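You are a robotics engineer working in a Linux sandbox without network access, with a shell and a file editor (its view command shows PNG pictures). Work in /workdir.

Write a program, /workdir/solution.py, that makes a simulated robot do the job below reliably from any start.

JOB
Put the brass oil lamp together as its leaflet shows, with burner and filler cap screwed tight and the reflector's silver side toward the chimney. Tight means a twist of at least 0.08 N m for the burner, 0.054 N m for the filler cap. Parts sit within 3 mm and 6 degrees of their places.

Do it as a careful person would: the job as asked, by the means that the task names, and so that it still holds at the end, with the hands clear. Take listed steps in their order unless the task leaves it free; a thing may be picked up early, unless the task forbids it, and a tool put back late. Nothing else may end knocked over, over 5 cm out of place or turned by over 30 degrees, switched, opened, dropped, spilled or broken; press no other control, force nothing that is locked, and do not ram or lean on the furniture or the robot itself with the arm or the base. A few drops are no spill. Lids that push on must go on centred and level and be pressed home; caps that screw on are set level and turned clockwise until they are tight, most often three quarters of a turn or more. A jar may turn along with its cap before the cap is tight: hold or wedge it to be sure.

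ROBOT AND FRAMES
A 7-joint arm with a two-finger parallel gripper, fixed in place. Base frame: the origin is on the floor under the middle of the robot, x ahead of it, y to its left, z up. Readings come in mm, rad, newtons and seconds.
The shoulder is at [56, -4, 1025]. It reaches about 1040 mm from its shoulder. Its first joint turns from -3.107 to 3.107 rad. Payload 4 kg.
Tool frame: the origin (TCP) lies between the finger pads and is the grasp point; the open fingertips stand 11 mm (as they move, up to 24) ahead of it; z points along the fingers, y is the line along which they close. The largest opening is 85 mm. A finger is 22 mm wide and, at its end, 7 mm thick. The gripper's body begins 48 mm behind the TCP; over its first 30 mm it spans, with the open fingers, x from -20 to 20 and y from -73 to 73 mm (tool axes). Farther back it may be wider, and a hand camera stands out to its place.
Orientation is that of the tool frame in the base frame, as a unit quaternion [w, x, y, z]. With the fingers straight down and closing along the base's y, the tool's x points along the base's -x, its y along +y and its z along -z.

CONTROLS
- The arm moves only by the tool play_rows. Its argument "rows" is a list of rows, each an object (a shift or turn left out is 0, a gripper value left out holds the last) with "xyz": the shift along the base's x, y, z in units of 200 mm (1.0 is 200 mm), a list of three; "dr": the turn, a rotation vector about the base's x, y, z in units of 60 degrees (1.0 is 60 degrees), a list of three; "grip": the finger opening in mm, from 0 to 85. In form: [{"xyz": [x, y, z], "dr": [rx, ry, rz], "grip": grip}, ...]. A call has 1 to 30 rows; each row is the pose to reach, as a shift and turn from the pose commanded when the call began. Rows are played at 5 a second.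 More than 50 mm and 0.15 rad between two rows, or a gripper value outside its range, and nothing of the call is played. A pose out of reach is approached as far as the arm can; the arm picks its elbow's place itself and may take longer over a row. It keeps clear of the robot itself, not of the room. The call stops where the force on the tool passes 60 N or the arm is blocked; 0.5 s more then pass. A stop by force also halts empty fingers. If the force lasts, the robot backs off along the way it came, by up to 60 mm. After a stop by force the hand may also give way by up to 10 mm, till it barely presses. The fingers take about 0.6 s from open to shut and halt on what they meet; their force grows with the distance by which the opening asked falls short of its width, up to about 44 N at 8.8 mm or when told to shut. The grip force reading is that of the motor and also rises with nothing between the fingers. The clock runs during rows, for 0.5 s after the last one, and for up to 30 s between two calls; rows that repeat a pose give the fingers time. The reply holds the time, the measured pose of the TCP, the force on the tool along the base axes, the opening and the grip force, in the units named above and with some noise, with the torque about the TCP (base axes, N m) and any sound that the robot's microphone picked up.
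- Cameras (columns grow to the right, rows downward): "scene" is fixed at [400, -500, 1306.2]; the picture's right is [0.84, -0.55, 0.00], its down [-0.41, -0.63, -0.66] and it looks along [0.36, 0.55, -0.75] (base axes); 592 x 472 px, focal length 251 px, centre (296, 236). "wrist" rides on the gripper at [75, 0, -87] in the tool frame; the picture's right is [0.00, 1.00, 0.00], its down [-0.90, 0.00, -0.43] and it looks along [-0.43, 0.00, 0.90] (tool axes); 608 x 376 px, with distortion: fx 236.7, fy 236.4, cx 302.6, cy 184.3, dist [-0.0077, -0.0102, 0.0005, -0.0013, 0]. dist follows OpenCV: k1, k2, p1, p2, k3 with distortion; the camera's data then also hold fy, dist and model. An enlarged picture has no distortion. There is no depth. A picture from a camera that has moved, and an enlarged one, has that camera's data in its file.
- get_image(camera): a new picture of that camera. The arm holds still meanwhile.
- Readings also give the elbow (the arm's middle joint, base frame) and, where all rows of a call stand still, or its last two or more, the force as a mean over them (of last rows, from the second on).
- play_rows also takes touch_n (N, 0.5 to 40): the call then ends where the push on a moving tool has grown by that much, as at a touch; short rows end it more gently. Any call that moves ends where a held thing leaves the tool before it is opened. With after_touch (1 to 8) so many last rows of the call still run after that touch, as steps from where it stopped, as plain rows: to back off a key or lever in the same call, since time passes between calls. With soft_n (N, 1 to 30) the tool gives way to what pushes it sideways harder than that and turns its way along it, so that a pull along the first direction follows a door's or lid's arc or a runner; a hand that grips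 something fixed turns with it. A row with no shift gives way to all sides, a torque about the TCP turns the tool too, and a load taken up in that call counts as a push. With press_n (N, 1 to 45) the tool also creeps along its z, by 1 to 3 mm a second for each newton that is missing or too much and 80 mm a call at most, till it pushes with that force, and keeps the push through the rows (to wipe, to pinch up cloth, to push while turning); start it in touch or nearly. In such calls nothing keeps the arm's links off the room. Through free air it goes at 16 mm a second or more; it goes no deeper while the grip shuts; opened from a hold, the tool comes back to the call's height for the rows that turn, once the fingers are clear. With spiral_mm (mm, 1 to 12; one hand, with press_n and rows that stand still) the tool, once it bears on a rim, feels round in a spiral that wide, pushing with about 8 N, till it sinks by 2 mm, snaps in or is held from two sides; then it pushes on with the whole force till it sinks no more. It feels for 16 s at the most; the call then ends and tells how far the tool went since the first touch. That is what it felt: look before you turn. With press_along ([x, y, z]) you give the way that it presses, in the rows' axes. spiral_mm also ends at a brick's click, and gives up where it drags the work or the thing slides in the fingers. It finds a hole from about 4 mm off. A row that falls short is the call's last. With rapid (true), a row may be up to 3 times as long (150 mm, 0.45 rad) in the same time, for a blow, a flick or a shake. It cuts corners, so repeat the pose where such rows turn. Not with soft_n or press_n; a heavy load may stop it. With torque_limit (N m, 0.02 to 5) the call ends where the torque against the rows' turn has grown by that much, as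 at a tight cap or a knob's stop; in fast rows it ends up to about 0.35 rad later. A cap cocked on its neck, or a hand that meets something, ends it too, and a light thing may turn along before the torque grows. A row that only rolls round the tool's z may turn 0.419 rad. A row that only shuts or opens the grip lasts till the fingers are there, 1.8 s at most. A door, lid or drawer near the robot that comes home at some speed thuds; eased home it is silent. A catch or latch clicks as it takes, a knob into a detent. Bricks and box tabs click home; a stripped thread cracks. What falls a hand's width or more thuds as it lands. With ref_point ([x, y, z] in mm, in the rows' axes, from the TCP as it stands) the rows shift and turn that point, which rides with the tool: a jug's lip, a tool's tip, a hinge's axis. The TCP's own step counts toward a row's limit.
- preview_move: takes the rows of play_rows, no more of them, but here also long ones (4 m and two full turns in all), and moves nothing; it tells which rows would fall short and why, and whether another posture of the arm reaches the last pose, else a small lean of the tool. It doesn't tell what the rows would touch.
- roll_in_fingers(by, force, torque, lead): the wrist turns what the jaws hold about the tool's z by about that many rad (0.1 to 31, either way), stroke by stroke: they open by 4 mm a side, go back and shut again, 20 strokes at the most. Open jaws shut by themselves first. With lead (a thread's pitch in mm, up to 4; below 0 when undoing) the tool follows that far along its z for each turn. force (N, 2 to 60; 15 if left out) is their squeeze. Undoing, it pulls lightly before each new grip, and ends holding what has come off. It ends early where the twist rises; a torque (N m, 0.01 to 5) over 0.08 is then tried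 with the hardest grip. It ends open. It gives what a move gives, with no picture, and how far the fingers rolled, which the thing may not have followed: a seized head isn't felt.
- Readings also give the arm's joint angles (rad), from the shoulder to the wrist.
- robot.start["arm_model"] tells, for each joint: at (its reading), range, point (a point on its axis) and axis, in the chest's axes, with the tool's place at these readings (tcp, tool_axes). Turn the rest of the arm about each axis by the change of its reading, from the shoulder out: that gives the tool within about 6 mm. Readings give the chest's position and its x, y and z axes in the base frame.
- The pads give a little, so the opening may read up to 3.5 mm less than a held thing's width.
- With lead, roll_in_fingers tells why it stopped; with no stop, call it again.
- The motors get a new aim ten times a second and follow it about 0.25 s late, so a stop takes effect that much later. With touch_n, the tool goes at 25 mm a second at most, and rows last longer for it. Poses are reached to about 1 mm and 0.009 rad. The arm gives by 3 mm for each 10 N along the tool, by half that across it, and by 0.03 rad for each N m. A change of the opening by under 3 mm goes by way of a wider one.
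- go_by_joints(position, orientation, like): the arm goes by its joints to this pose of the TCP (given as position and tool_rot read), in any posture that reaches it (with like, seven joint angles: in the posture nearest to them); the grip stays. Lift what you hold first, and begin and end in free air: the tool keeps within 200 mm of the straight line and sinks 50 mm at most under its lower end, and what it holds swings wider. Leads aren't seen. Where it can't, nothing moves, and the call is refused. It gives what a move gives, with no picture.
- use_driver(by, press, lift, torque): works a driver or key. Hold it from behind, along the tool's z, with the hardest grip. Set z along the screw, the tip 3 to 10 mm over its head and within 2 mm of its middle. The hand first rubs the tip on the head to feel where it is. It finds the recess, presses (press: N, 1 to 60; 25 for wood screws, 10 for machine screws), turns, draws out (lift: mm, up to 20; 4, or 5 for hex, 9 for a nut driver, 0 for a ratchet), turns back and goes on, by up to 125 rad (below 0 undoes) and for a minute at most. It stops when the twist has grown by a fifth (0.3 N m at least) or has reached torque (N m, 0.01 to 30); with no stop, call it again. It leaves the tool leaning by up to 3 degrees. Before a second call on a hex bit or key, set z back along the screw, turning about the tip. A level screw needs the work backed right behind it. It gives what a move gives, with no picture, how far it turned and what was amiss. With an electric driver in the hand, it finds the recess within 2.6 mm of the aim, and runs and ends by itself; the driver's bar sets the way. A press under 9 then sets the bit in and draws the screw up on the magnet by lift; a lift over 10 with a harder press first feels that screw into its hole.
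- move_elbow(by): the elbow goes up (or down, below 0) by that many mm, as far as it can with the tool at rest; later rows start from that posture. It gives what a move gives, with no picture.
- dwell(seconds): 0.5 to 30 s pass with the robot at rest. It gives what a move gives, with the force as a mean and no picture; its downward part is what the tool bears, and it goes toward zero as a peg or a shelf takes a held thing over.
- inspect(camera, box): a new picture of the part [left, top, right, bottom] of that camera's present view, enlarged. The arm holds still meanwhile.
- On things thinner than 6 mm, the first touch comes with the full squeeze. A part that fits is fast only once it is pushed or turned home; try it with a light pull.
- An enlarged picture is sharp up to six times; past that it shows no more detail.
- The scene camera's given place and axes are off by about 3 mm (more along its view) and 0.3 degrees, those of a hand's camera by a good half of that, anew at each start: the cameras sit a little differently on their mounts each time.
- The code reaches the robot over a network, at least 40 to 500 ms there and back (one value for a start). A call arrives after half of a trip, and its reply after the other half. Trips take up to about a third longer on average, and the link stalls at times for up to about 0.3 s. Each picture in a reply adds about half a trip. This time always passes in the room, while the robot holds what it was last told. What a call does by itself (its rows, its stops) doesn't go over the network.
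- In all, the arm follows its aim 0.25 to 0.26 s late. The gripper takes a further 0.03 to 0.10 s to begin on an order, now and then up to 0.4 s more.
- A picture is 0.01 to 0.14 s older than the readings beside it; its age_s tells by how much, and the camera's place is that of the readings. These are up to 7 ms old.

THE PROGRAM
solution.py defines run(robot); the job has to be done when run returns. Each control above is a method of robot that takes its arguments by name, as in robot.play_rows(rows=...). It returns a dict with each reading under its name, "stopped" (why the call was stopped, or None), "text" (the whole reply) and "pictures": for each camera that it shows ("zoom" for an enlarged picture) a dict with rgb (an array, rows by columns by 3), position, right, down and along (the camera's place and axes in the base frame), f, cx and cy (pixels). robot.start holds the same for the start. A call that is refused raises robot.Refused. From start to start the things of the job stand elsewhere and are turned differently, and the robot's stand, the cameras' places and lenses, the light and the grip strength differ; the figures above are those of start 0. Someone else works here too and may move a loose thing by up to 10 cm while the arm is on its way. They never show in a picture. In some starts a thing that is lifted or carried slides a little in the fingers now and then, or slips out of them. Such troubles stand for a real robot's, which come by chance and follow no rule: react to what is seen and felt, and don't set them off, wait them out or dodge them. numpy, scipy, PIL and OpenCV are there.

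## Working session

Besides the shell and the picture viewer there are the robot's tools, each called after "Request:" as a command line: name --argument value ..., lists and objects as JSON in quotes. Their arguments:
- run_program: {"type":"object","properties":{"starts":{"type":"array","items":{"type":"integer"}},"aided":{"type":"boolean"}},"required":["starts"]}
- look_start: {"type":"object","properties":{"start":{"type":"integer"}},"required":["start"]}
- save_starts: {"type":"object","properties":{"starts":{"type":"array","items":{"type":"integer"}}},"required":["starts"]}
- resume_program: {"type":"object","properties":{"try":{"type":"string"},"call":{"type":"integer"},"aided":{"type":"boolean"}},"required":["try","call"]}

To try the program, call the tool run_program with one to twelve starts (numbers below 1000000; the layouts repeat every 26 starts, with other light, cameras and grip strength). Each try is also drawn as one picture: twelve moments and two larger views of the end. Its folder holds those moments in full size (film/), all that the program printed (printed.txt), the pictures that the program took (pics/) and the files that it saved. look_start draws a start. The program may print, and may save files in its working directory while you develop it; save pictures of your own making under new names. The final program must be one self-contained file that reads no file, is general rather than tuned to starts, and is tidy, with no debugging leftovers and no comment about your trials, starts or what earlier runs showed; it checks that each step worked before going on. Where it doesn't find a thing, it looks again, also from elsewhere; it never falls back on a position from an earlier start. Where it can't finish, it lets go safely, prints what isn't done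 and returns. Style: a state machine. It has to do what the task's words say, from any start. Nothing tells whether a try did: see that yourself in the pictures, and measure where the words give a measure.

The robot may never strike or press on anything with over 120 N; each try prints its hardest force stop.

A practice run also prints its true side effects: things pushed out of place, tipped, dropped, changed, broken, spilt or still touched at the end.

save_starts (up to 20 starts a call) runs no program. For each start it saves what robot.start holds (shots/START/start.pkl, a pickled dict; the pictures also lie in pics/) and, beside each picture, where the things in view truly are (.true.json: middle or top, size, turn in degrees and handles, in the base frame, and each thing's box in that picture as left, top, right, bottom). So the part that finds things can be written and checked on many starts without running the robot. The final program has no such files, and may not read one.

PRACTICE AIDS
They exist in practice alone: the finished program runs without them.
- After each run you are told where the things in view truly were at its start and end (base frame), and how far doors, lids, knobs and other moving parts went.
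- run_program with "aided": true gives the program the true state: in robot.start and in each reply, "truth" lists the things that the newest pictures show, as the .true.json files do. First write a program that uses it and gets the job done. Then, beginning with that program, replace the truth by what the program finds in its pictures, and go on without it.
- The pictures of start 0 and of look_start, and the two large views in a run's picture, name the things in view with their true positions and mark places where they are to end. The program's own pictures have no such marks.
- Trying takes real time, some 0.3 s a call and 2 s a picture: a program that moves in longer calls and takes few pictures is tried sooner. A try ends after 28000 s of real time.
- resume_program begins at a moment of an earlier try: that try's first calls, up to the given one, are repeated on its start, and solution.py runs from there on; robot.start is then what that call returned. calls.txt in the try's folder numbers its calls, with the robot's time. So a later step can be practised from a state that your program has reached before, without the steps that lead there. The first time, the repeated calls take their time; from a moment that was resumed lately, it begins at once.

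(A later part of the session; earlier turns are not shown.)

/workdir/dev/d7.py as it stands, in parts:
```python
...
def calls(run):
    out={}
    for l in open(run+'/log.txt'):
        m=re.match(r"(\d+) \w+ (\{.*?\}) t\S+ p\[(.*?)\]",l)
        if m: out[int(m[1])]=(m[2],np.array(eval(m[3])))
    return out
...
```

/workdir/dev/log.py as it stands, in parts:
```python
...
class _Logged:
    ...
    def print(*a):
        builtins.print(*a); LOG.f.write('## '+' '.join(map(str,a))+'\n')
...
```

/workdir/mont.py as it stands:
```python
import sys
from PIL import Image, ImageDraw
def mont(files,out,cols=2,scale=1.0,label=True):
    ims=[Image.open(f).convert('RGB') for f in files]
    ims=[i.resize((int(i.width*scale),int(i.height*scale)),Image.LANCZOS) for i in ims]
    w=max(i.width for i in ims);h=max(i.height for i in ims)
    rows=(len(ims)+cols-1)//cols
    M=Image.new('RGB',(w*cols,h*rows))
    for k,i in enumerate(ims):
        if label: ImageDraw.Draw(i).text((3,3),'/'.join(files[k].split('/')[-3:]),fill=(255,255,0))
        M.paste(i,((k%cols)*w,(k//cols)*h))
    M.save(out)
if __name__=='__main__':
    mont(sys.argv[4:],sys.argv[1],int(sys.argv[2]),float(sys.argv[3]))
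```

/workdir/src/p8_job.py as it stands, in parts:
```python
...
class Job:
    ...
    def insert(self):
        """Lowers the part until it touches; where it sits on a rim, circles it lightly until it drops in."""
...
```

```bash
cd /workdir; cat src/p8*.py src/p9*.py 2>/dev/null; ls src
```

```text
# ----------------------------------------------------------------------------- the job

State = enum.Enum("State", "SURVEY GAUGE NEXT DRAW_IN LOCATE PICK CARRY INSERT SCREW REGRIP "
                           "RELEASE VERIFY PUT_BACK RECOVER FINISH DONE")

STEPS_PER_PART = 60
MOST_SURVEYS = 7
MOST_STROKES = 7
NEARLY_HOME = 3.5  # a loose part that stops this near its seat may be let go
WELL_IN = 9.0  # and on a second try one this near, since the lamp guides it
BLOCK_LOAD = 1.6  # N; a part that weighs more has the parts block hanging on it
FULL_RUN = 9.0  # rad; a thread that has turned this far has run down
TIGHT = 0.2  # N m, well above what either thread asks for


class Job:
    """The state machine. Each state is a method that returns the next state."""

    def __init__(self, robot):
        self.robot = robot
        self.world = World()
        self.arm = Arm(robot, self.world)
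        self.eyes = Eyes(robot, self.arm, self.world)
        self.plan = Planner(self.arm, self.world)
        self.gauged = False
        self.overview = []
        self.begin(ORDER[0])

    def begin(self, part):
        self.part, self.steps, self.surveys = part, 0, 0
        self.grasp = self.spin = self.origin = self.taken = self.trouble = None
        self.misses = self.doubts = self.strokes = self.turned = 0
        self.tight = False

    def run(self, state=State.SURVEY):
        while state is not State.DONE:
            self.steps += 1
            if self.steps > STEPS_PER_PART:
                state = State.FINISH
            try:
                state = getattr(self, state.name.lower())()
            except (Setback, self.robot.Refused) as trouble:
                self.trouble = str(trouble)
                state = State.RECOVER

    # Finding things

    def survey(self):
        """Looks over the whole table, from a little elsewhere each time."""
        if self.surveys == MOST_SURVEYS:
            return State.FINISH
        aside = 45 * toward(2.1 * self.surveys) * bool(self.surveys)
        self.surveys += 1
        lanes = [-350, -180, -10, 160][::1 if self.arm.place[1] < -95 else -1]
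        views = []
        for x, y, lean in [(650, y, 15 * DEG) for y in lanes] + [(560, y, 0.0) for y in lanes[::-1]]:
            tool = hand_pose((0, 0, 0), 0.0, lean)
            eye = np.array([x, y, self.world.table + 480]) + aside
            tool = self.arm.within_reach(shifted(tool, eye - apply(tool, CAMERA_IN_TOOL)))
            views.append((tool, eye + [360 * lean - 70, 0, 0]))
        self.arm.set_opening(85.0)
        if self.world.poses:
            self.arm.travel(views[0][0])
        self.arm.unwind(views[0][0])
        self.overview = []
        for tool, middle in views:
            self.arm.travel(tool)
            self.overview.append(self.eyes.snap_around(middle, 200, 290))
        self.eyes.take_stock(self.overview, fallen=self.part if self.gauged else None)
        for name in ("base", self.part)[:1 + self.gauged]:
            if name not in self.world.poses:
                raise Setback(f"the {name} was not found")
        return State.NEXT if self.gauged else State.GAUGE

    def gauge(self):
        """Looks at the base from several sides, to measure it, the camera and the table."""
        pictures, places = [], []
        for roll, lean, height in ((0, 25, 160), (90, 10, 110), (0, 10, 60), (-90, 10, 110)):
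            self.arm.travel(self.plan.vantage("base", roll * DEG, lean * DEG, height))
            pictures.append(self.eyes.snap_at("base"))
            if not self.eyes.check("base", pictures[-1:], reach=12.0):
                raise Setback("the base is not where it was")
            places.append(self.world.poses["base"][:3, 3])
        self.world.put("base", pose(np.mean(places, 0), self.world.poses["base"][:3, :3]))
        base = self.eyes.calibrate(pictures + self.overview)
        if min(self.eyes.rate("base", base, [picture]) for picture in pictures) < LIKELY["base"]:
            raise Setback("the views of the base don't agree")
        self.eyes.take_stock(self.overview)
        self.world.put("base", base)
        self.gauged = True
        return State.NEXT

    def search_for(self, name):
        """The next state when a thing is not where it was."""
        self.trouble = f"the {name} is not where it was"
        if not self.arm.held:
            return State.SURVEY
        place = self.world.poses[name][:3, 3]
        found = self.eyes.find(name, [self.eyes.snap_around(place, 190, 190)], around=place)
        return State.CARRY if found else State.PUT_BACK

    def next(self):
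        missing = [part for part in ORDER if part not in self.world.on_lamp]
        if not missing:
            return State.FINISH
        if missing[0] != self.part:
            self.begin(missing[0])
        if self.part not in self.world.poses:
            return State.SURVEY
        return State.LOCATE if self.plan.can_fit(self.part, self.world.poses["base"]) else State.DRAW_IN

    # Taking hold

    def tool_for(self, name):
        return grasp_pose(name, self.world.poses[name], self.grasp, self.world.table)

    def hover_over(self, name):
        self.grasp = self.plan.grasp(name) or self.plan.grasp(name, for_good=False)
        if self.grasp is None:
            raise Setback(f"there is no way to grasp the {name}")
        self.arm.set_opening(GRIP[name].wide)
        above = backed_off(self.tool_for(name), name, self.world.poses[name])
        self.arm.travel(self.arm.within_reach(shifted(above, 40 * UP)))

    def straddle(self, name):
        """Lowers the open fingers round a part."""
        tool = self.tool_for(name)
        above = backed_off(tool, name, self.world.poses[name])
        if np.linalg.norm((above - self.arm.tool)[:3, 3]) > 2:
            self.arm.feel_to(above)
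        self.arm.feel_to(tool)
        self.arm.settle(tool, within=0.6)

    def withdraw(self, name):
        """Takes the load off the fingers, opens them and draws them clear of a part."""
        if self.arm.reply["contact_force"][2] > 3:
            self.arm.shift(0.4 * self.arm.reply["contact_force"][2] * UP)
        self.arm.let_go(GRIP[name].loose)
        self.arm.go_straight(backed_off(self.arm.tool, name, self.world.poses[name]), step=10)

    def draw_in(self):
        """Slides the lamp nearer, by its burner or else its neck."""
        handle = "burner" if "burner" in self.world.on_lamp else "base"
        self.hover_over(handle)
        if not self.eyes.check("base", [self.eyes.snap_at("base")]):
            return self.search_for("base")
        pull = self.plan.pull(ORDER[ORDER.index(self.part):])
        if pull is None:
            raise Setback("the lamp is out of reach and can't be drawn nearer")
        self.straddle(handle)
        self.arm.grasp(handle)
        before = self.arm.place
        self.arm.shift(pull, step=3, touch_n=20)
        self.world.put("base", shifted(self.world.poses["base"], (self.arm.place - before) * [1, 1, 0]))
        self.withdraw(handle)
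        self.arm.travel(self.plan.vantage("base", 0.0, 10 * DEG, 110))
        found = self.eyes.find("base", [self.eyes.snap_at("base", pad=1.5)], self.arm.place)
        return State.NEXT if found else State.SURVEY

    def locate(self):
        name, before = self.part, self.world.poses[self.part]
        self.hover_over(name)
        if not self.eyes.study(name, [self.eyes.snap_at(name, pad=1.6)]):
            return self.search_for(name)
        return State.PICK if np.linalg.norm((self.world.poses[name] - before)[:3, 3]) < 6 else State.LOCATE

    def pick(self):
        name, before = self.part, self.world.poses[self.part]
        self.straddle(name)
        there = self.eyes.check(name, [self.eyes.snap_at(name, pad=1.4)], reach=4.0)
        shift = np.linalg.norm(apply(self.world.poses[name], grip_point(name)) - apply(before, grip_point(name)))
        self.doubts = 0 if there and shift < (5 if self.doubts else 3) else self.doubts + 1
        if self.doubts % 3:
            self.arm.go_straight(backed_off(self.arm.tool, name, before), step=10)
            self.trouble = f"the {name} moved as the hand came down"
            return State.SURVEY if self.doubts % 3 == 2 else State.LOCATE
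        self.origin, self.misses, empty = self.world.poses[name], 0, self.arm.load()
        self.arm.grasp(name)
        self.taken = clamped(name, inv(self.arm.tool) @ self.origin)
        self.arm.held, self.arm.in_hand = name, self.taken
        self.arm.shift(28 * UP, step=7)
        if name in IN_BLOCK and self.arm.load() - empty > BLOCK_LOAD:
            self.trouble = f"the {name} sticks in the parts block"
            self.set_down()
            return State.LOCATE
        return State.CARRY

    # Fitting

    def carry(self):
        """Brings the part over its seat and measures both it and the lamp from there."""
        name = self.part
        self.spin = self.plan.best_spin(name, self.arm.in_hand)
        if self.spin is None:
            self.trouble = f"the seat of the {name} can't be reached"
            return State.PUT_BACK
        self.arm.travel(self.plan.lookout(name, self.plan.seated(name, self.arm.in_hand, self.spin)), margin=30.0)
        before = {thing: self.world.poses[thing][:3, 3] for thing in ("base", name)}
        if not self.eyes.check("base", [self.eyes.snap_at("base")]):
            return self.search_for("base")
        shift = self.world.poses["base"][:3, 3] - before["base"]
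        if np.linalg.norm(shift) < 2:
            self.world.put("base", shifted(self.world.poses["base"], -shift / 2))
        if self.eyes.sight_held(self.eyes.snap_held(), self.taken) < 0.2:
            raise Setback(f"the {name} can't be made out in the fingers")
        slid = self.world.poses[name][:3, 3] - before[name]
        return State.INSERT if max(np.linalg.norm(slid), np.linalg.norm(shift)) < 6 else State.CARRY

    def insert(self):
        """Lowers the part until it touches; where it sits on a rim, circles it lightly until it drops in."""
        name, arm = self.part, self.arm
        goal = self.plan.seated(name, arm.in_hand, self.spin)
        arm.feel_to(above_rim(goal, name))
        arm.settle(above_rim(goal, name), arm.in_hand[:3, 3], within=0.4, tries=6)
        if not arm.shift((goal[2, 3] - 5 - arm.place[2]) * UP, step=2.0, rest=2, touch_n=3):
            raise Setback(f"the {name} did not meet its seat")
        for radius in np.array([0.7, 1.2, 1.8]) * (1 + GRIP[name].tips / 100):
            if HOME[name] < arm.place[2] - goal[2, 3] < RIM[name] + 3:
                circle = [radius * toward(angle) for angle in np.arange(0, 540, 36) * DEG]
                arm.play([(shift, (0, 0, 0)) for shift in circle + [(0, 0, 0)] * 2], press_n=3, press_along=[0, 0, -1])
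        self.strokes, self.turned, self.tight = 0, 0.0, False
        if arm.place[2] - goal[2, 3] > (HOME[name] if name in THREADED else WELL_IN if self.misses else NEARLY_HOME):
            if not arm.shift(8 * UP, step=1.0, touch_n=3) or name not in THREADED:
                raise Setback(f"the {name} did not go in")
            arm.shift((0, 0, 0), rest=4, press_n=3, press_along=[0, 0, -1])
        if name not in THREADED:
            return State.RELEASE
        off_axis = np.hypot(*apply(arm.in_hand, grip_point(name))[:2])
        return State.SCREW if abs(lean_of(goal)) < 2 * DEG and off_axis < 1.5 else State.REGRIP

    def screw(self):
        """One clockwise stroke; where the twist rises, small steps until it reads as tight."""
        arm, start = self.arm, self.arm.roll
        arm.held = None
        stop = arm.shift((0, 0, 0), -(start + STROKE_END) * UP, turn_step=0.08, rest=0, press_n=8, torque_limit=TIGHT)
        self.strokes += 1
        self.turned += start - arm.roll
        if stop and self.turned < 3 and self.strokes < 3:
            self.trouble = f"the {self.part} binds at the start of its thread"
            self.turned = 0.0
            arm.shift((0, 0, 0), (min(start + 0.3, STROKE_END + 0.3) - arm.roll) * UP, turn_step=0.14, press_n=3)
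            return State.SCREW
        for _ in range(12 if stop else 0):
            arm.shift((0, 0, 0), -0.02 * UP, press_n=8)
            if arm.reply["ft_torque"][2] > TIGHT:
                self.tight = True
                return State.RELEASE
        return State.REGRIP if self.strokes < MOST_STROKES else State.RELEASE

    def regrip(self):
        name = self.part
        self.withdraw(name)
        self.world.put(name, shifted(self.world.seat(name), 2 * UP))
        self.grasp = self.plan.stroke_grasp(name)
        self.arm.travel(backed_off(self.tool_for(name), name, self.world.poses[name]), margin=4.0)
        if not self.eyes.check("base", [self.eyes.snap_at("base")]):
            raise Setback("the lamp is not where it was")
        self.world.put(name, shifted(self.world.seat(name), 2 * UP))
        self.straddle(name)
        self.arm.grasp(name)
        return State.SCREW

    def release(self):
        self.withdraw(self.part)
        return State.VERIFY

    def verify(self):
        """Looks from two sides whether the part sits in its place."""
        name, pictures = self.part, []
        self.world.put(name, self.world.seat(name))
        self.arm.set_opening(85.0)
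        for roll in np.array([-65, 65]) * DEG * np.copysign(1, -self.arm.roll):
            self.arm.travel(self.plan.vantage(name, roll, 0.0, 50))
            pictures.append(self.eyes.snap_at("base", name))
        error = self.eyes.off_seat(name, pictures)
        if error is None:
            self.trouble = f"the {name} can't be seen on the lamp"
            return State.SURVEY
        self.world.put(name, self.world.seat(name) @ error)
        centred, height = np.hypot(*error[:2, 3]) < 3 and tilt_of(error) < 5.5 * DEG, error[2, 3]
        if name in THREADED:
            home = self.tight and height < (4.0 if self.turned > FULL_RUN else 1.8)
        else:
            home = height < 2.0
        if centred and home:
            self.world.on_lamp[name] = pose(SEAT[name]) @ (np.eye(4) if name in THREADED else error)
            return State.NEXT
        self.trouble = f"the {name} does not sit right"
        if self.tight:
            return State.FINISH
        on_thread = name in THREADED and centred and height < HOME[name] - 1
        return State.REGRIP if on_thread and self.strokes < MOST_STROKES else State.LOCATE

    # When something went wrong

    def set_down(self):
        self.arm.shift(-(self.world.poses[self.part][2, 3] - self.world.table + 30) * UP, step=3, touch_n=3)
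        self.withdraw(self.part)

    def put_back(self):
        above = shifted(self.plan.set_down_pose(self.part, self.arm.in_hand, self.origin), 26 * UP)
        self.arm.travel(self.arm.within_reach(shifted(above, 35 * UP)), margin=30.0)
        if not self.arm.go_straight(above, step=3, touch_n=3):
            self.arm.settle(above, self.arm.in_hand[:3, 3])
        self.set_down()
        return State.SURVEY

    def recover(self):
        """Gets the hand clear, then tries again with the part in hand or looks where it is."""
        name, arm = self.part, self.arm
        self.misses += 1
        if not arm.held:
            arm.let_go(max(GRIP[name].loose, arm.opening))
        arm.go_straight(arm.within_reach(shifted(arm.tool, 25 * UP)), step=8)
        if arm.held:
            return State.CARRY if self.misses < 5 else State.PUT_BACK
        known = {"base", name} <= set(self.world.poses)
        if known and np.hypot(*(self.world.poses[name] - self.world.seat(name))[:2, 3]) < 30:
            return State.VERIFY
        return State.SURVEY

    def finish(self):
        """Lets go of anything still held, lifts the hand clear and reports."""
        try:
            if self.arm.held:
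                self.set_down()
            self.arm.let_go(max(self.arm.opening, self.arm.gap + 8) if self.arm.gap < 75 else 85.0)
            clear = pose([*self.arm.place[:2], self.world.table + 360], self.arm.tool[:3, :3])
            self.arm.travel(self.arm.within_reach(clear))
        except (Setback, self.robot.Refused) as trouble:
            print(f"The hand could not be lifted clear: {trouble}.")
        missing = [part for part in ORDER if part not in self.world.on_lamp]
        print(f"Not done: {', '.join(missing)} ({self.trouble})." if missing else "The lamp is assembled.")
        return State.DONE


def run(robot):
    Job(robot).run()
p1_geom.py
p2_plan.py
p3_arm.py
p4_sight.py
p5_find.py
p6_eyes.py
p7_grasp.py
p8_job.py
```

```bash
cd /workdir; python - <<'E'
import sys,glob,os
sys.path.insert(0,'.')
from mont import mont
for s in (107,70,75):
    L=[l.split() for l in open(f'runs/050_start{s}/calls.txt')]
    print(s,[(int(l[0]),l[1],l[3][:2]) for l in L if l[3] in('dwell','go_by_joints')])
    print([os.path.basename(f)[:3] for f in sorted(glob.glob(f'runs/050_start{s}/pics/*_zoom.png'))])
    print([(int(l[0])) for l in L if l[3] in('inspect',)])
E
cat dev/res.sh dev/log.py | head -80; sed -n 1,200p src/p3_arm.py
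```

```text
107 [(2, '9.9', 'go'), (41, '132.9', 'dw'), (50, '150.9', 'go'), (90, '240.2', 'go'), (120, '319.2', 'dw'), (138, '357.6', 'go'), (167, '433.2', 'dw'), (176, '451.4', 'go'), (202, '519.3', 'dw'), (218, '553.9', 'go'), (249, '630.3', 'dw'), (264, '667.7', 'go'), (289, '736.3', 'dw'), (356, '879.6', 'dw'), (359, '884.4', 'dw'), (366, '898.3', 'go'), (394, '968.2', 'dw'), (397, '973.5', 'dw'), (467, '1139.5', 'dw'), (470, '1144.3', 'dw'), (499, '1201.7', 'dw'), (545, '1285.1', 'dw'), (548, '1290.1', 'dw'), (577, '1350.4', 'dw')]
['004', '006', '009', '011', '015', '017', '020', '022', '027', '031', '035', '039', '046', '050', '065', '067', '069', '072', '075', '078', '081', '083', '089', '094', '098', '104', '110', '113', '115', '117', '120', '122', '125', '127', '133', '138', '141', '164', '166', '168', '170', '174', '177', '180', '182', '189', '192', '204', '206', '209', '211', '214', '216', '218', '221', '227', '230', '250', '252', '255', '257', '260', '262', '264', '266', '272', '277', '280', '298', '300', '302', '305', '308', '310', '312', '314', '320', '323', '329', '330', '331', '341', '356', '369', '382', '384', '389', '393', '407', '409', '411', '413', '416', '418', '420', '422', '428', '433', '442', '443', '444', '462', '474', '486', '498', '500', '506', '509', '518', '519', '520', '529', '531', '536', '542', '548', '549', '550', '561', '564', '568', '578', '583', '589', '598', '599', '600', '608', '610', '614', '622', '628', '629', '630', '645', '647']
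[3, 5, 7, 9, 12, 14, 16, 18, 22, 25, 28, 31, 36, 40, 52, 54, 56, 58, 61, 64, 66, 68, 73, 77, 81, 86, 92, 94, 96, 98, 101, 103, 105, 107, 112, 116, 119, 140, 142, 144, 146, 149, 152, 155, 157, 163, 166, 177, 179, 181, 183, 186, 188, 190, 193, 198, 201, 220, 222, 224, 226, 229, 231, 233, 235, 240, 245, 248, 265, 267, 269, 271, 274, 276, 278, 280, 285, 288, 294, 295, 296, 305, 319, 332, 344, 346, 351, 355, 368, 370, 372, 374, 377, 379, 381, 383, 388, 393, 402, 403, 404, 421, 432, 444, 455, 457, 463, 466, 475, 476, 477, 485, 487, 492, 498, 504, 505, 506, 516, 519, 523, 533, 538, 544, 552, 553, 554, 562, 564, 568, 576, 582, 583, 584, 598, 600]
70 [(2, '10.3', 'go'), (43, '138.8', 'dw'), (111, '287.2', 'go'), (139, '362.1', 'dw'), (142, '367.7', 'dw'), (184, '469.8', 'go'), (212, '543.0', 'dw'), (215, '548.2', 'dw'), (282, '715.0', 'dw'), (285, '720.1', 'dw'), (312, '779.0', 'dw'), (346, '842.5', 'dw'), (349, '847.6', 'dw'), (378, '911.8', 'dw')]
['004', '006', '009', '011', '015', '018', '021', '023', '028', '032', '036', '040', '047', '053', '061', '062', '063', '078', '095', '111', '114', '120', '124', '130', '136', '139', '141', '144', '147', '149', '152', '154', '160', '165', '173', '174', '178', '179', '183', '184', '187', '188', '189', '194', '195', '199', '200', '202', '203', '217', '219', '221', '223', '227', '229', '231', '233', '239', '244', '252', '253', '254', '271', '283', '296', '308', '310', '316', '319', '328', '329', '330', '340', '342', '348', '351', '357', '358', '359', '374', '376', '382', '386', '395', '396', '397', '410', '413', '417', '420', '427', '428', '429', '440', '442']
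[3, 5, 7, 9, 12, 15, 17, 19, 23, 26, 29, 32, 37, 42, 49, 50, 51, 62, 77, 91, 93, 98, 102, 107, 113, 115, 117, 120, 123, 125, 127, 129, 134, 138, 146, 147, 150, 151, 155, 156, 158, 159, 160, 165, 166, 169, 170, 172, 173, 186, 188, 190, 192, 195, 197, 199, 201, 206, 211, 218, 219, 220, 236, 247, 259, 270, 272, 278, 281, 289, 290, 291, 301, 303, 308, 311, 317, 318, 319, 333, 335, 341, 345, 353, 354, 355, 368, 370, 374, 377, 384, 385, 386, 396, 398]
75 [(2, '9.6', 'go'), (44, '136.4', 'dw'), (114, '280.9', 'dw'), (117, '286.0', 'dw'), (188, '451.3', 'dw'), (191, '456.2', 'dw'), (228, '526.8', 'dw'), (260, '586.7', 'dw'), (263, '591.8', 'dw'), (270, '605.7', 'go'), (302, '680.4', 'dw'), (305, '685.3', 'dw'), (338, '757.9', 'dw')]
['004', '006', '009', '012', '016', '019', '022', '025', '030', '034', '038', '042', '049', '053', '061', '062', '063', '080', '092', '108', '123', '126', '131', '135', '143', '144', '145', '159', '173', '187', '203', '206', '213', '217', '226', '227', '228', '246', '249', '255', '260', '266', '267', '268', '280', '283', '290', '294', '307', '309', '312', '315', '318', '321', '324', '326', '332', '338', '345', '346', '347', '364', '367', '372', '376', '383', '384', '385', '400', '402']
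[3, 5, 7, 10, 13, 16, 18, 21, 25, 28, 31, 34, 39, 43, 49, 50, 51, 65, 75, 89, 103, 105, 110, 113, 120, 121, 122, 134, 147, 159, 174, 177, 183, 187, 195, 196, 197, 214, 217, 222, 227, 233, 234, 235, 246, 249, 255, 259, 271, 273, 276, 279, 282, 285, 288, 290, 295, 301, 308, 309, 310, 326, 329, 333, 337, 344, 345, 346, 360, 362]
#!/bin/bash
# res.sh run call [extra.py]: builds solution.py to go on from a snapshot
cd /workdir; ./build.sh >/dev/null
cat >> solution.py <<X
BLOB='$(base64 -w0 runs/$1/snap$(printf %03d $2).bin)'
def _run(robot):
    job=Job(robot); job.run(restore(job,BLOB))
X
[ -n "$3" ] && cat $3 >> solution.py
python -m py_compile solution.py


# ---- development wrapper
import json as _json, time as _time
from PIL import Image as _Image
class _Logged:
    def __init__(s, robot):
        s._r=robot; s.start=robot.start; s.Refused=robot.Refused; s.n=0; s.f=open('log.txt','w'); s.tag=''; s.truth={}; s.last=robot.start; s.grip=85
        s._truth(robot.start,True)
        if len({'wrist','scene'}&set(s.start.get('pictures') or {}))<2: s.start=dict(s.start,pictures={c:s.get_image(camera=c)['pictures'][c] for c in('wrist','scene')})
    def _truth(s,r,quiet=False):
        for t in r.get('truth') or []:
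            if 'size' not in t: continue
            k=t['name'].split()[-1]; o=s.truth.get(k)
            if o and not quiet and (np.abs(np.subtract(o['centre'],t['centre'])).max()>1.5 or abs(o['tilt']-t['tilt'])>1):
                s.f.write(f"      truth {k} {t['centre']} y{t['yaw']} t{t['tilt']}\n")
            s.truth[k]=t
    def __getattr__(s,name):
        fn=getattr(s._r,name)
        def call(**kw):
            r=fn(**kw); s.n+=1
            if 'position' in r: s.last=r
            opt={k:v for k,v in kw.items() if k not in('rows','box','camera')}
            if 'rows' in kw: opt['n']=len(kw['rows']); opt['g']=round(kw['rows'][-1]['grip'],1); opt['d']=np.round(np.array(kw['rows'][-1]['xyz'])*200,1).tolist()
            known=('clock','position','tool_rot','contact_force','ft_torque','finger_gap','grasp_force','joint angles','elbow','chest position','chest axes',"joints allow a turn about the tool's z of",'mean force','stops so far')
            extra=[l[:130] for l in r['text'].split('\n') if l.split(':')[0] not in known] if name not in('inspect','get_image') else []
            s.f.write(f"{s.n} {name} {opt} t{r.get('clock')} p{r.get('position')} F{r.get('contact_force')} Tz{(r.get('ft_torque') or [0,0,None])[2]} gap{r.get('finger_gap')} gf{r.get('grasp_force')} q{np.round(r.get('joint angles',[]),1).tolist()} {extra or ''}\n")
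            s._truth(r)
            for k,p in r.get('pictures',{}).items():
                d={a:(b.tolist() if hasattr(b,'tolist') else b) for a,b in p.items() if a!='rgb'}
                d.update(tcp=s.last['position'],quat=s.last['tool_rot'],gap=s.last['finger_gap'],truth=s.truth,tag=s.tag,camera=kw.get('camera'),kind=k,call=s.n)
                _json.dump(d,open(f'v{s.n:03d}.json','w'))
            s.f.flush()
            return r
        return call
_run=run
def run(robot):
    global LOG, print
    LOG=_Logged(robot); t=_time.time(); import builtins
    def print(*a):
        builtins.print(*a); LOG.f.write('## '+' '.join(map(str,a))+'\n')
    try: _run(LOG)
    finally: print('real',round(_time.time()-t),'s, cpu',round(_time.process_time()),'calls',LOG.n); LOG.f.flush()


# ----------------------------------------------------------------------------- the arm

CAMERA_IN_TOOL = np.array([75.0, 0.0, -87.0])


class Arm:
    """Moves the tool and keeps the newest readings."""

    def __init__(self, robot, world):
        self.robot, self.world = robot, world
        self.reach = Reach(robot.start)
        self.opening = 85.0
        self.held = None
        self.in_hand = None
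        self.note(robot.start)

    def note(self, reply):
        self.reply = reply
        w, x, y, z = reply["tool_rot"]
        self.tool = pose(reply["position"], Rotation.from_quat([x, y, z, w]).as_matrix())
        self.gap = reply["finger_gap"]
        if self.held:
            self.world.put(self.held, self.tool @ self.in_hand)
        return reply

    @property
    def place(self):
        return self.tool[:3, 3].copy()

    @property
    def roll(self):
        return self.coordinates(self.tool, near=self.reply["joint angles"][6])[3]

    def play(self, steps, **options):
        """Plays (shift, turn) steps; returns why the call was stopped, if it was."""
        rows = [{"xyz": (np.asarray(shift) / 200).tolist(), "dr": (np.asarray(turn) / (60 * DEG)).tolist(),
                 "grip": float(self.opening)} for shift, turn in steps]
        reply = self.note(self.robot.play_rows(rows=rows, **options))
        if self.held and (self.gap < GRIP[self.held].width - 4.5 or "left the" in (reply["stopped"] or "")):
            name, self.held = self.held, None
            raise Setback(f"the {name} slipped out of the fingers")
        if "out of reach" in reply["text"]:
            return "out of reach"
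        return reply["stopped"]

    def shift(self, shift, turn=(0, 0, 0), step=25.0, turn_step=0.1, rest=1, **options):
        """A straight move from the commanded pose."""
        shift, turn = np.array(shift, float), np.array(turn, float)
        count = int(max(1, np.ceil(np.linalg.norm(shift) / step), np.ceil(np.linalg.norm(turn) / turn_step)))
        for first in range(0, count, 28):
            rows = min(28, count - first)
            steps = [(shift * k / count, turn * k / count) for k in range(1, rows + 1)]
            stop = self.play(steps + steps[-1:] * (rest if first + rows == count else 0), **options)
            if stop:
                return stop
        return None

    def follow(self, tools):
        """Passes through closely spaced poses in free air."""
        for first in range(0, len(tools), 22):
            steps = [(tool[:3, 3] - self.place, turn_of(tool[:3, :3] @ self.tool[:3, :3].T))
                     for tool in tools[first:first + 22]]
            stop = self.play(steps + steps[-1:])
            if stop:
                raise Setback(f"the way was not free ({stop[:60]})")

    def go_straight(self, goal, **options):
        return self.shift(goal[:3, 3] - self.place, turn_of(goal[:3, :3] @ self.tool[:3, :3].T), **options)

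    def feel_to(self, goal):
        """A slow straight move that must not touch anything."""
        stop = self.go_straight(goal, step=4, touch_n=5)
        if stop:
            raise Setback(f"the way was not free ({stop[:60]})")

    def settle(self, goal, point=(0, 0, 0), within=0.45, tries=5):
        """Corrects small errors until a point of the tool is level with where the goal has it."""
        for _ in range(tries):
            error = apply(goal, point) - apply(self.tool, point)
            turn = turn_of(goal[:3, :3] @ self.tool[:3, :3].T)
            if np.hypot(*error[:2]) < within and abs(error[2]) < 1.2 and np.linalg.norm(turn) < 0.012:
                return
            if np.linalg.norm(self.reply["contact_force"]) > 8:
                raise Setback("the hand bears on something")
            self.shift(error - np.cross(turn, self.tool[:3, :3] @ point), turn)

    def unwind(self, goal):
        """Goes by the joints to a pose high over the table, ending with the elbow up."""
        x, y, z, w = Rotation.from_matrix(goal[:3, :3]).as_quat()
        self.note(self.robot.go_by_joints(position=goal[:3, 3].tolist(), orientation=[w, x, y, z],
                                          like=self.reach.joints(goal).tolist()))

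    def load(self):
        """The weight that the tool bears, in N."""
        return -self.note(self.robot.dwell(seconds=1.5))["mean force"][2]

    def set_opening(self, opening):
        self.opening = opening
        self.play([((0, 0, 0), (0, 0, 0))] * 2)

    def grasp(self, name):
        self.set_opening(0.0)
        if abs(self.gap - GRIP[name].width) > 4:
            raise Setback(f"the fingers shut to {self.gap:.0f} mm on the {name}")

    def let_go(self, opening):
        self.held = None
        self.set_opening(max(opening, self.gap + 6) if self.opening == 0 else opening)

    # Free moves are straight in place, lean and roll, the heading counted from the arm's bearing.

    def coordinates(self, tool, near=0.0):
        roll = heading_of(tool) - self.reach.bearing(tool[:3, 3])
        return np.array([*tool[:3, 3], near + wrap(roll - near), lean_of(tool)])

    def tool_at(self, coordinates):
        return hand_pose(coordinates[:3], coordinates[3] + self.reach.bearing(coordinates), coordinates[4])

    def leg(self, start, end, step=30.0, eased=True):
        change = end - start
        count = int(np.ceil(max(np.linalg.norm(change[:3]) / step,
                                (abs(change[3]) + abs(change[4]) + np.linalg.norm(change[:2]) / 500) / 0.13, 1)))
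        marks = np.arange(1, count + 1, dtype=float)
        if eased and count > 1:
            marks = np.r_[0.25, np.linspace(0.8, count - 0.8, count), count - 0.25, count]
        return [self.tool_at(start + change * mark / count) for mark in marks]

    def points(self):
        cloud = hand_points(self.gap if self.held else self.opening)
        return np.vstack([cloud, apply(self.in_hand, PART_POINTS[self.held])]) if self.held else cloud

    def reachable(self, coordinates):
        """The same pose, moved toward or away from the shoulder as far as is needed to reach it."""
        for pull in sorted(range(-190, 200, 10), key=abs):
            other = coordinates - np.r_[pull * toward(self.reach.bearing(coordinates)), 0, 0]
            if self.reach.allows(self.tool_at(other), 0.03 if pull else 0):
                return other
        return coordinates

    def within_reach(self, tool):
        return self.tool_at(self.reachable(self.coordinates(tool)))

    def routes(self, start, end, lowest):
        """Ways that rise, cross and sink, the low and short ones first; then the same with the hand upright on top."""
        across = np.cross(UP, end[:3] - start[:3])
        across = np.r_[across / max(np.linalg.norm(across), 1e-6), 0, 0]
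        options = sorted(itertools.product((0, 15, 35, 60, 90, 125, 165, 210, 260), (0, -60, 60, -120, 120)),
                         key=lambda option: option[0] + 0.4 * abs(option[1]))
        for leaning, (rise, aside) in itertools.product((1, 0), options):
            height = max(min(start[2], self.world.table + 260), end[2], lowest) + rise
            first, last = (np.r_[c[:2], height, c[3], leaning * c[4]] for c in (start, end))
            vias = [first, (first + last) / 2 + aside * across, last] if aside else [first, last]
            yield [start] + [self.reachable(via) for via in vias] + [end]

    def detours(self, start, end, lowest):
        """Ways through two scattered poses, for where no plain route is free."""
        chance = np.random.default_rng(0)
        for spread in np.linspace(0.2, 1.3, 300):
            height = max(end[2], lowest) + spread * chance.uniform(0, 220)
            vias = [np.r_[c[:2], height, c[3:]] + spread * chance.integers(2) * chance.normal(0, [60, 60, 30, 0.4, 0.2])
                    for c in (start, end)]
            yield [start] + [self.reachable(via) for via in vias] + [end]

    def travel(self, goal, margin=22.0):
        """Goes to a pose round or over the things on the table; an empty hand passes over them all."""
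        start, end = self.coordinates(self.tool, near=self.roll), self.coordinates(goal)
        far = np.linalg.norm((end - start)[:2]) > 70
        lowest = self.world.table + 215 if far and not self.held else 0
        cloud, without = self.points(), (self.held,)

        def room(tools):
            return self.world.clearance(tools, cloud, without, table=True, clutter=True)

        def in_reach(a, b):
            return abs(a[3]) > 2.6 or all(self.reach.allows(tool, -0.1) for tool in self.leg(a, b, 40, False))

        at_start, at_end = room([self.tool]), room([goal])
        for wanted, ways in itertools.product((margin, margin / 3), (self.routes, self.detours)):
            for route in ways(start, end, lowest):
                needs = [min(wanted, at_start - 1.5)] + [wanted] * (len(route) - 3) + [min(wanted, at_end - 1.5)]
                legs = [(a, b, need) for a, b, need in zip(route, route[1:], needs)
                        if np.abs(b - a) @ [1, 1, 1, 99, 99] > 1]
                if (all(in_reach(a, b) for a, b, _ in legs)
                        and all(room(self.leg(a, b, 14, False)) >= need for a, b, need in legs[::-1])):
                    for a, b, _ in legs:
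                        self.follow(self.leg(a, b, 24 if self.held else 36))
                    return
        raise Setback("there is no clear way")
```

```bash
cd /workdir; P=runs/050_start107/pics; python mont.py m.png 5 0.55 $(for n in 046 050 089 094 098 104 133 138 141 189 192 227 230 272 277 280 320 323 329 330 389 393 428 433 442; do echo $P/${n}_zoom.png; done); P=runs/050_start70/pics;  python mont.py m2.png 5 0.55 $(for n in 120 124 130 136 160 165 173 174 178 179 183 184 187 188 189 194 195 199 200 202 203 239 244 252 253; do echo $P/${n}_zoom.png; done); python -c "
from PIL import Image
print(Image.open('m.png').size,Image.open('m2.png').size)"
```

```text
(1670, 1035) (1670, 1295)
```

View /workdir/m.png

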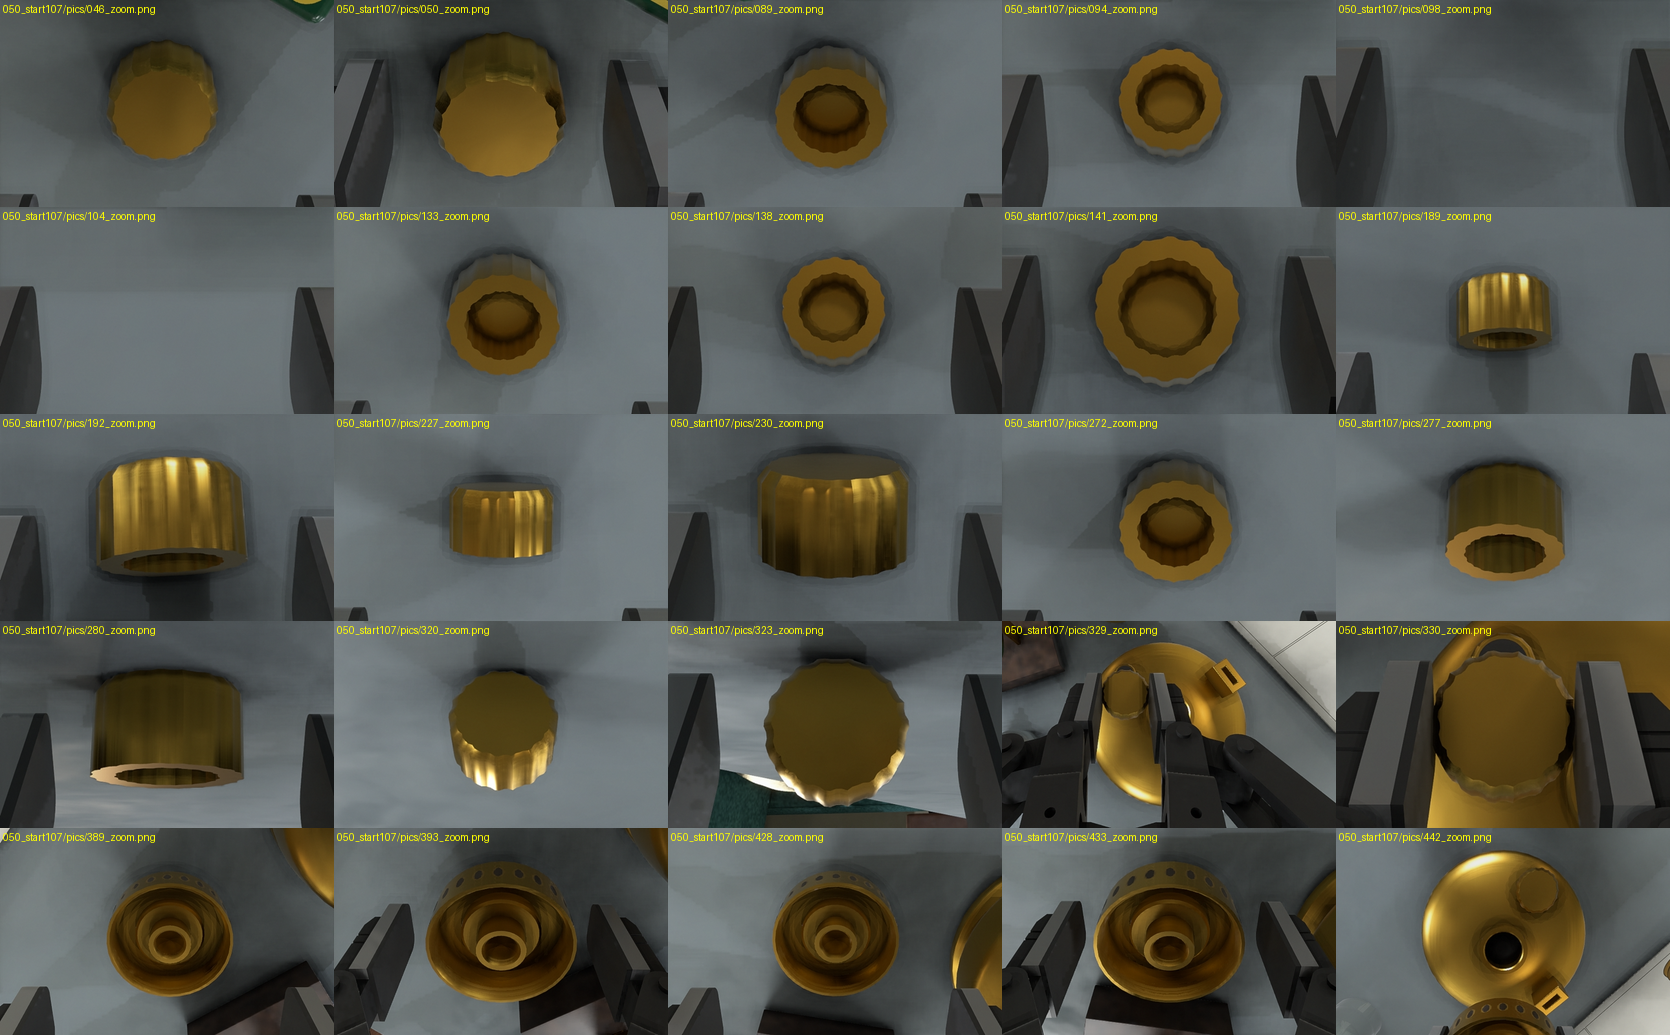

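View /workdir/m2.png

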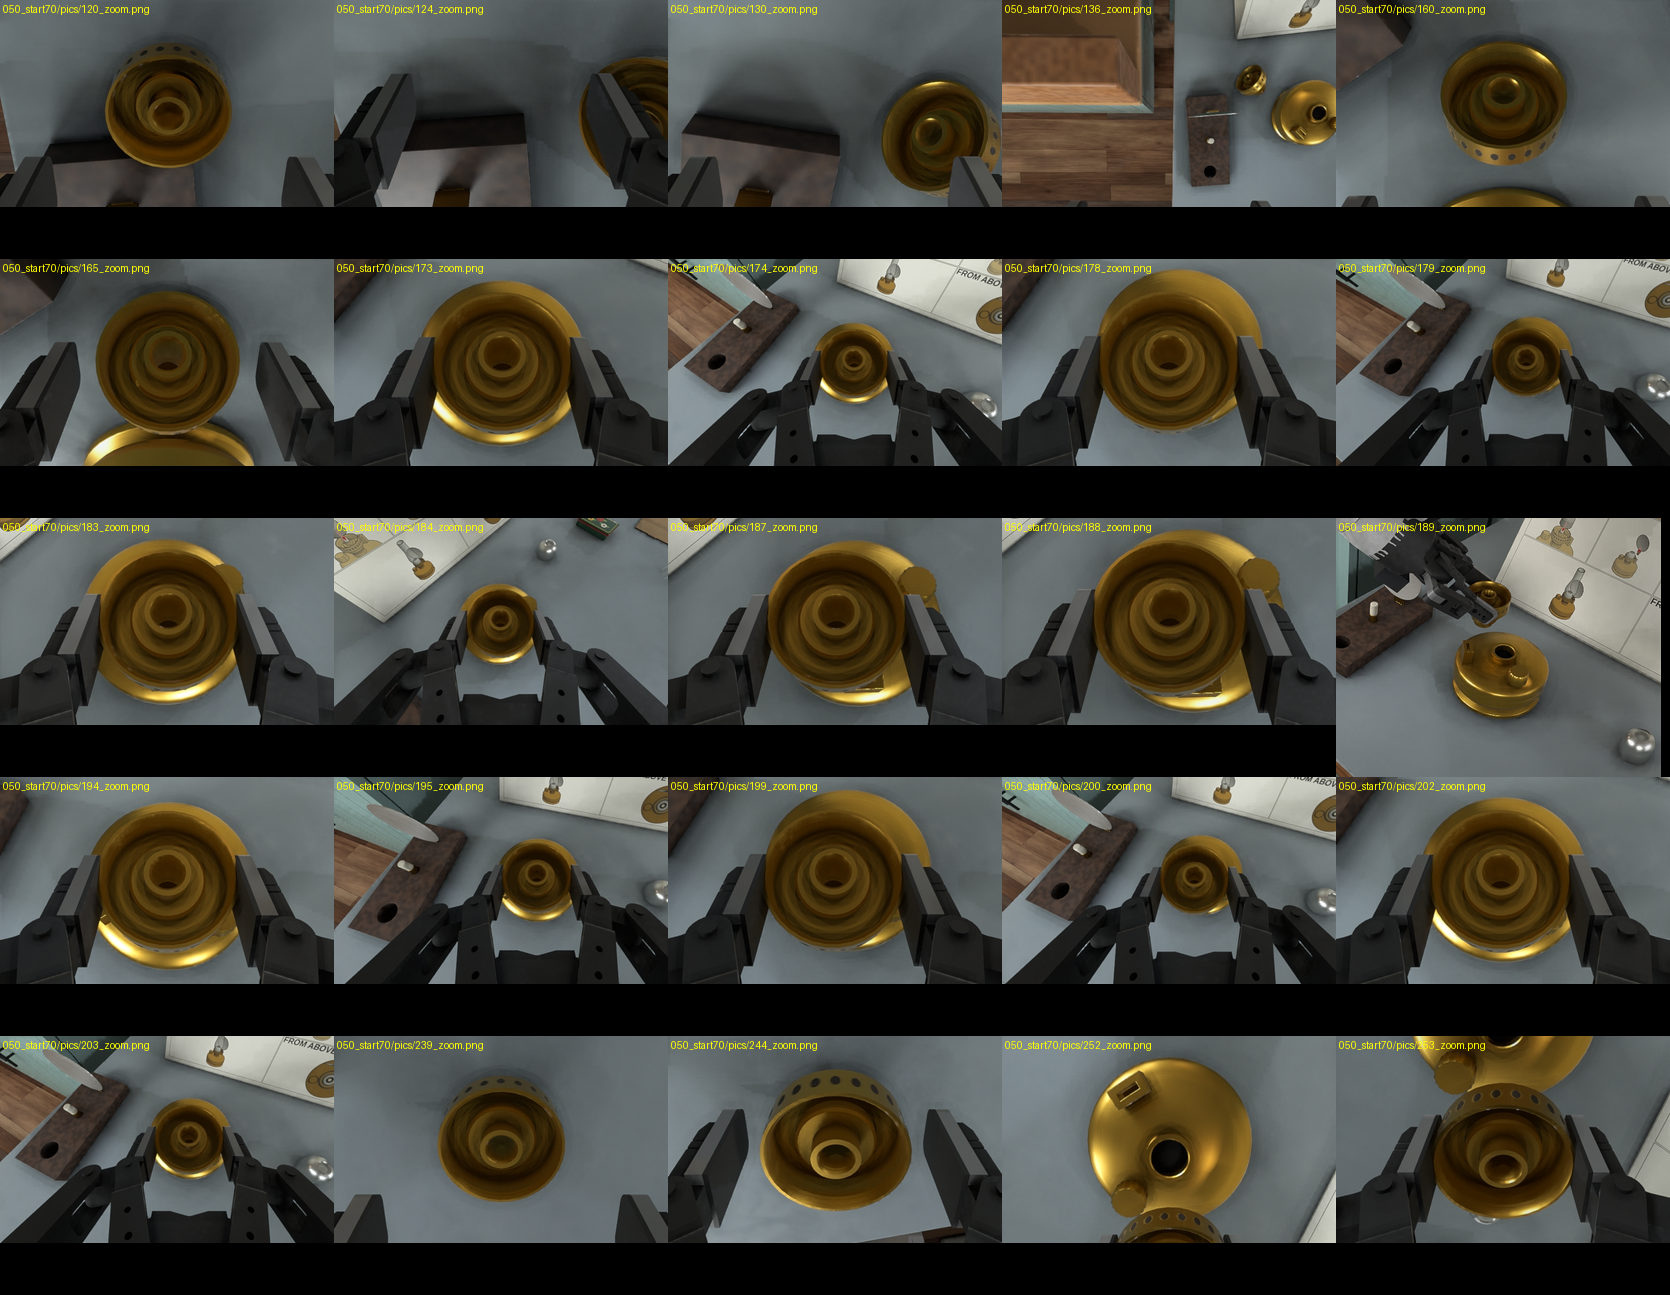

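```bash
cd /workdir; python mont.py m.png 4 0.68 $(for s in 98 68 69 70 72 74 75 77 79 80 107 108; do ls runs/050_start$s/pics/*_zoom.png | tail -1; done); sed -n '41,50p;356,366p' runs/050_start107/calls.txt | tr '\n' ';'; echo; sed -n '260,270p' runs/050_start75/calls.txt | tr '\n' ';'; echo; P=runs/050_start75/pics; Q=runs/050_start77/pics; S=runs/050_start108/pics; python mont.py m2.png 4 0.6 $P/290_zoom.png $P/294_zoom.png $P/332_zoom.png $P/338_zoom.png $(ls $Q/*_zoom.png | sed -n '23,26p') $(ls $S/*_zoom.png | sed -n '41,44p')
```

```text
41 132.9 s dwell;42 134.2 s play_rows;43 135.8 s play_rows;44 138.8 s play_rows;45 140.8 s play_rows;46 142.4 s play_rows;47 143.8 s play_rows;48 146.5 s play_rows;49 150.1 s play_rows;50 150.9 s go_by_joints;356 879.6 s dwell;357 880.8 s play_rows;358 882.4 s play_rows;359 884.4 s dwell;360 887.3 s play_rows;361 888.9 s play_rows;362 890.5 s play_rows;363 891.7 s play_rows;364 894.3 s play_rows;365 897.5 s play_rows;366 898.3 s go_by_joints;
260 586.7 s dwell;261 588.1 s play_rows;262 589.7 s play_rows;263 591.8 s dwell;264 593.9 s play_rows;265 595.1 s play_rows;266 596.7 s play_rows;267 598.3 s play_rows;268 600.5 s play_rows;269 604.3 s play_rows;270 605.7 s go_by_joints;
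```

View /workdir/m.png

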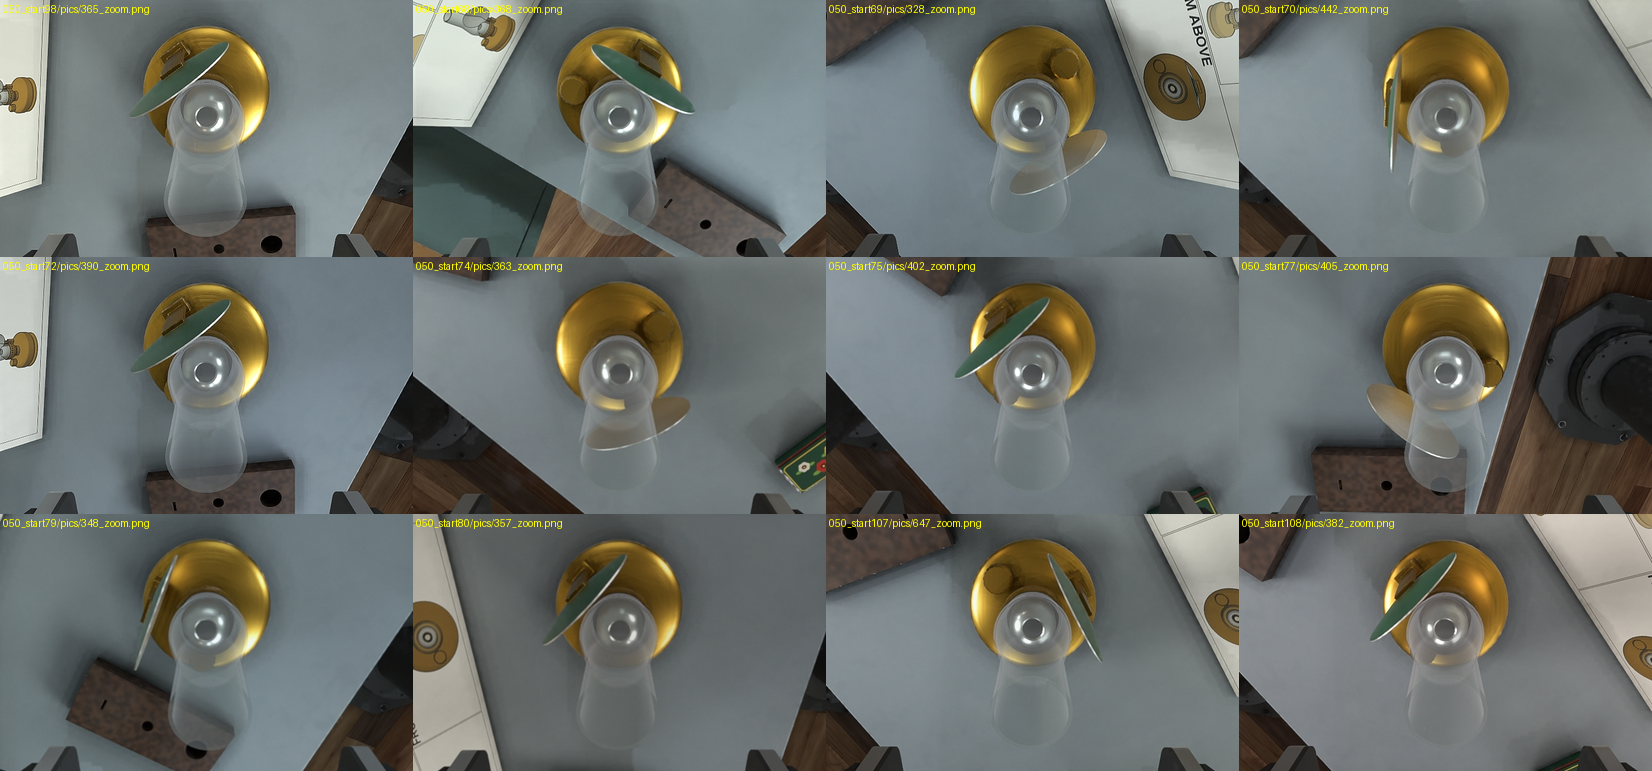

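View /workdir/m2.png

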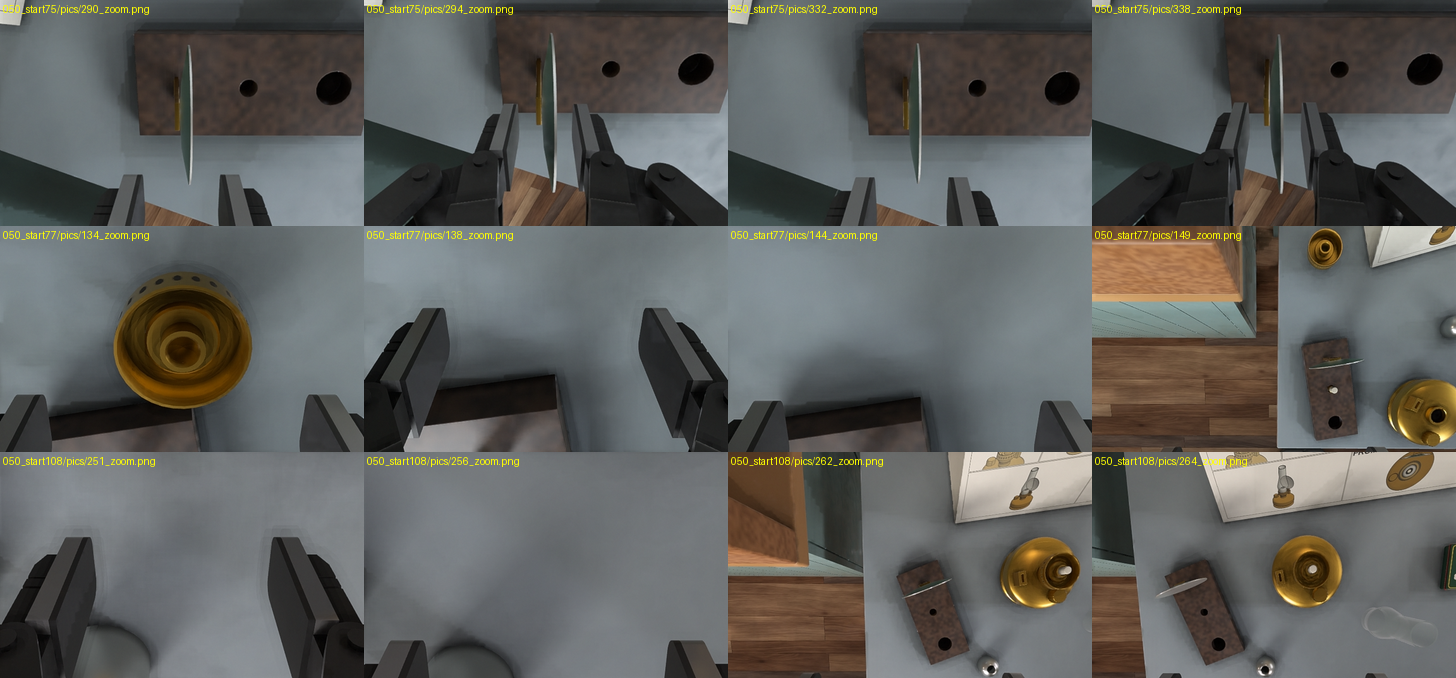

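```bash
cd /workdir; cmp solution.py keep/solution_048.py && cat > solution.py <<'E'
def run(robot):
    print(robot.start.get("stopped"), "| gap", robot.start["finger_gap"], "| at", robot.start["position"])
    print([line for line in robot.start["text"].split("\n") if "sound" in line.lower() or "heard" in line.lower()])
E
```

```text
(no output)
```

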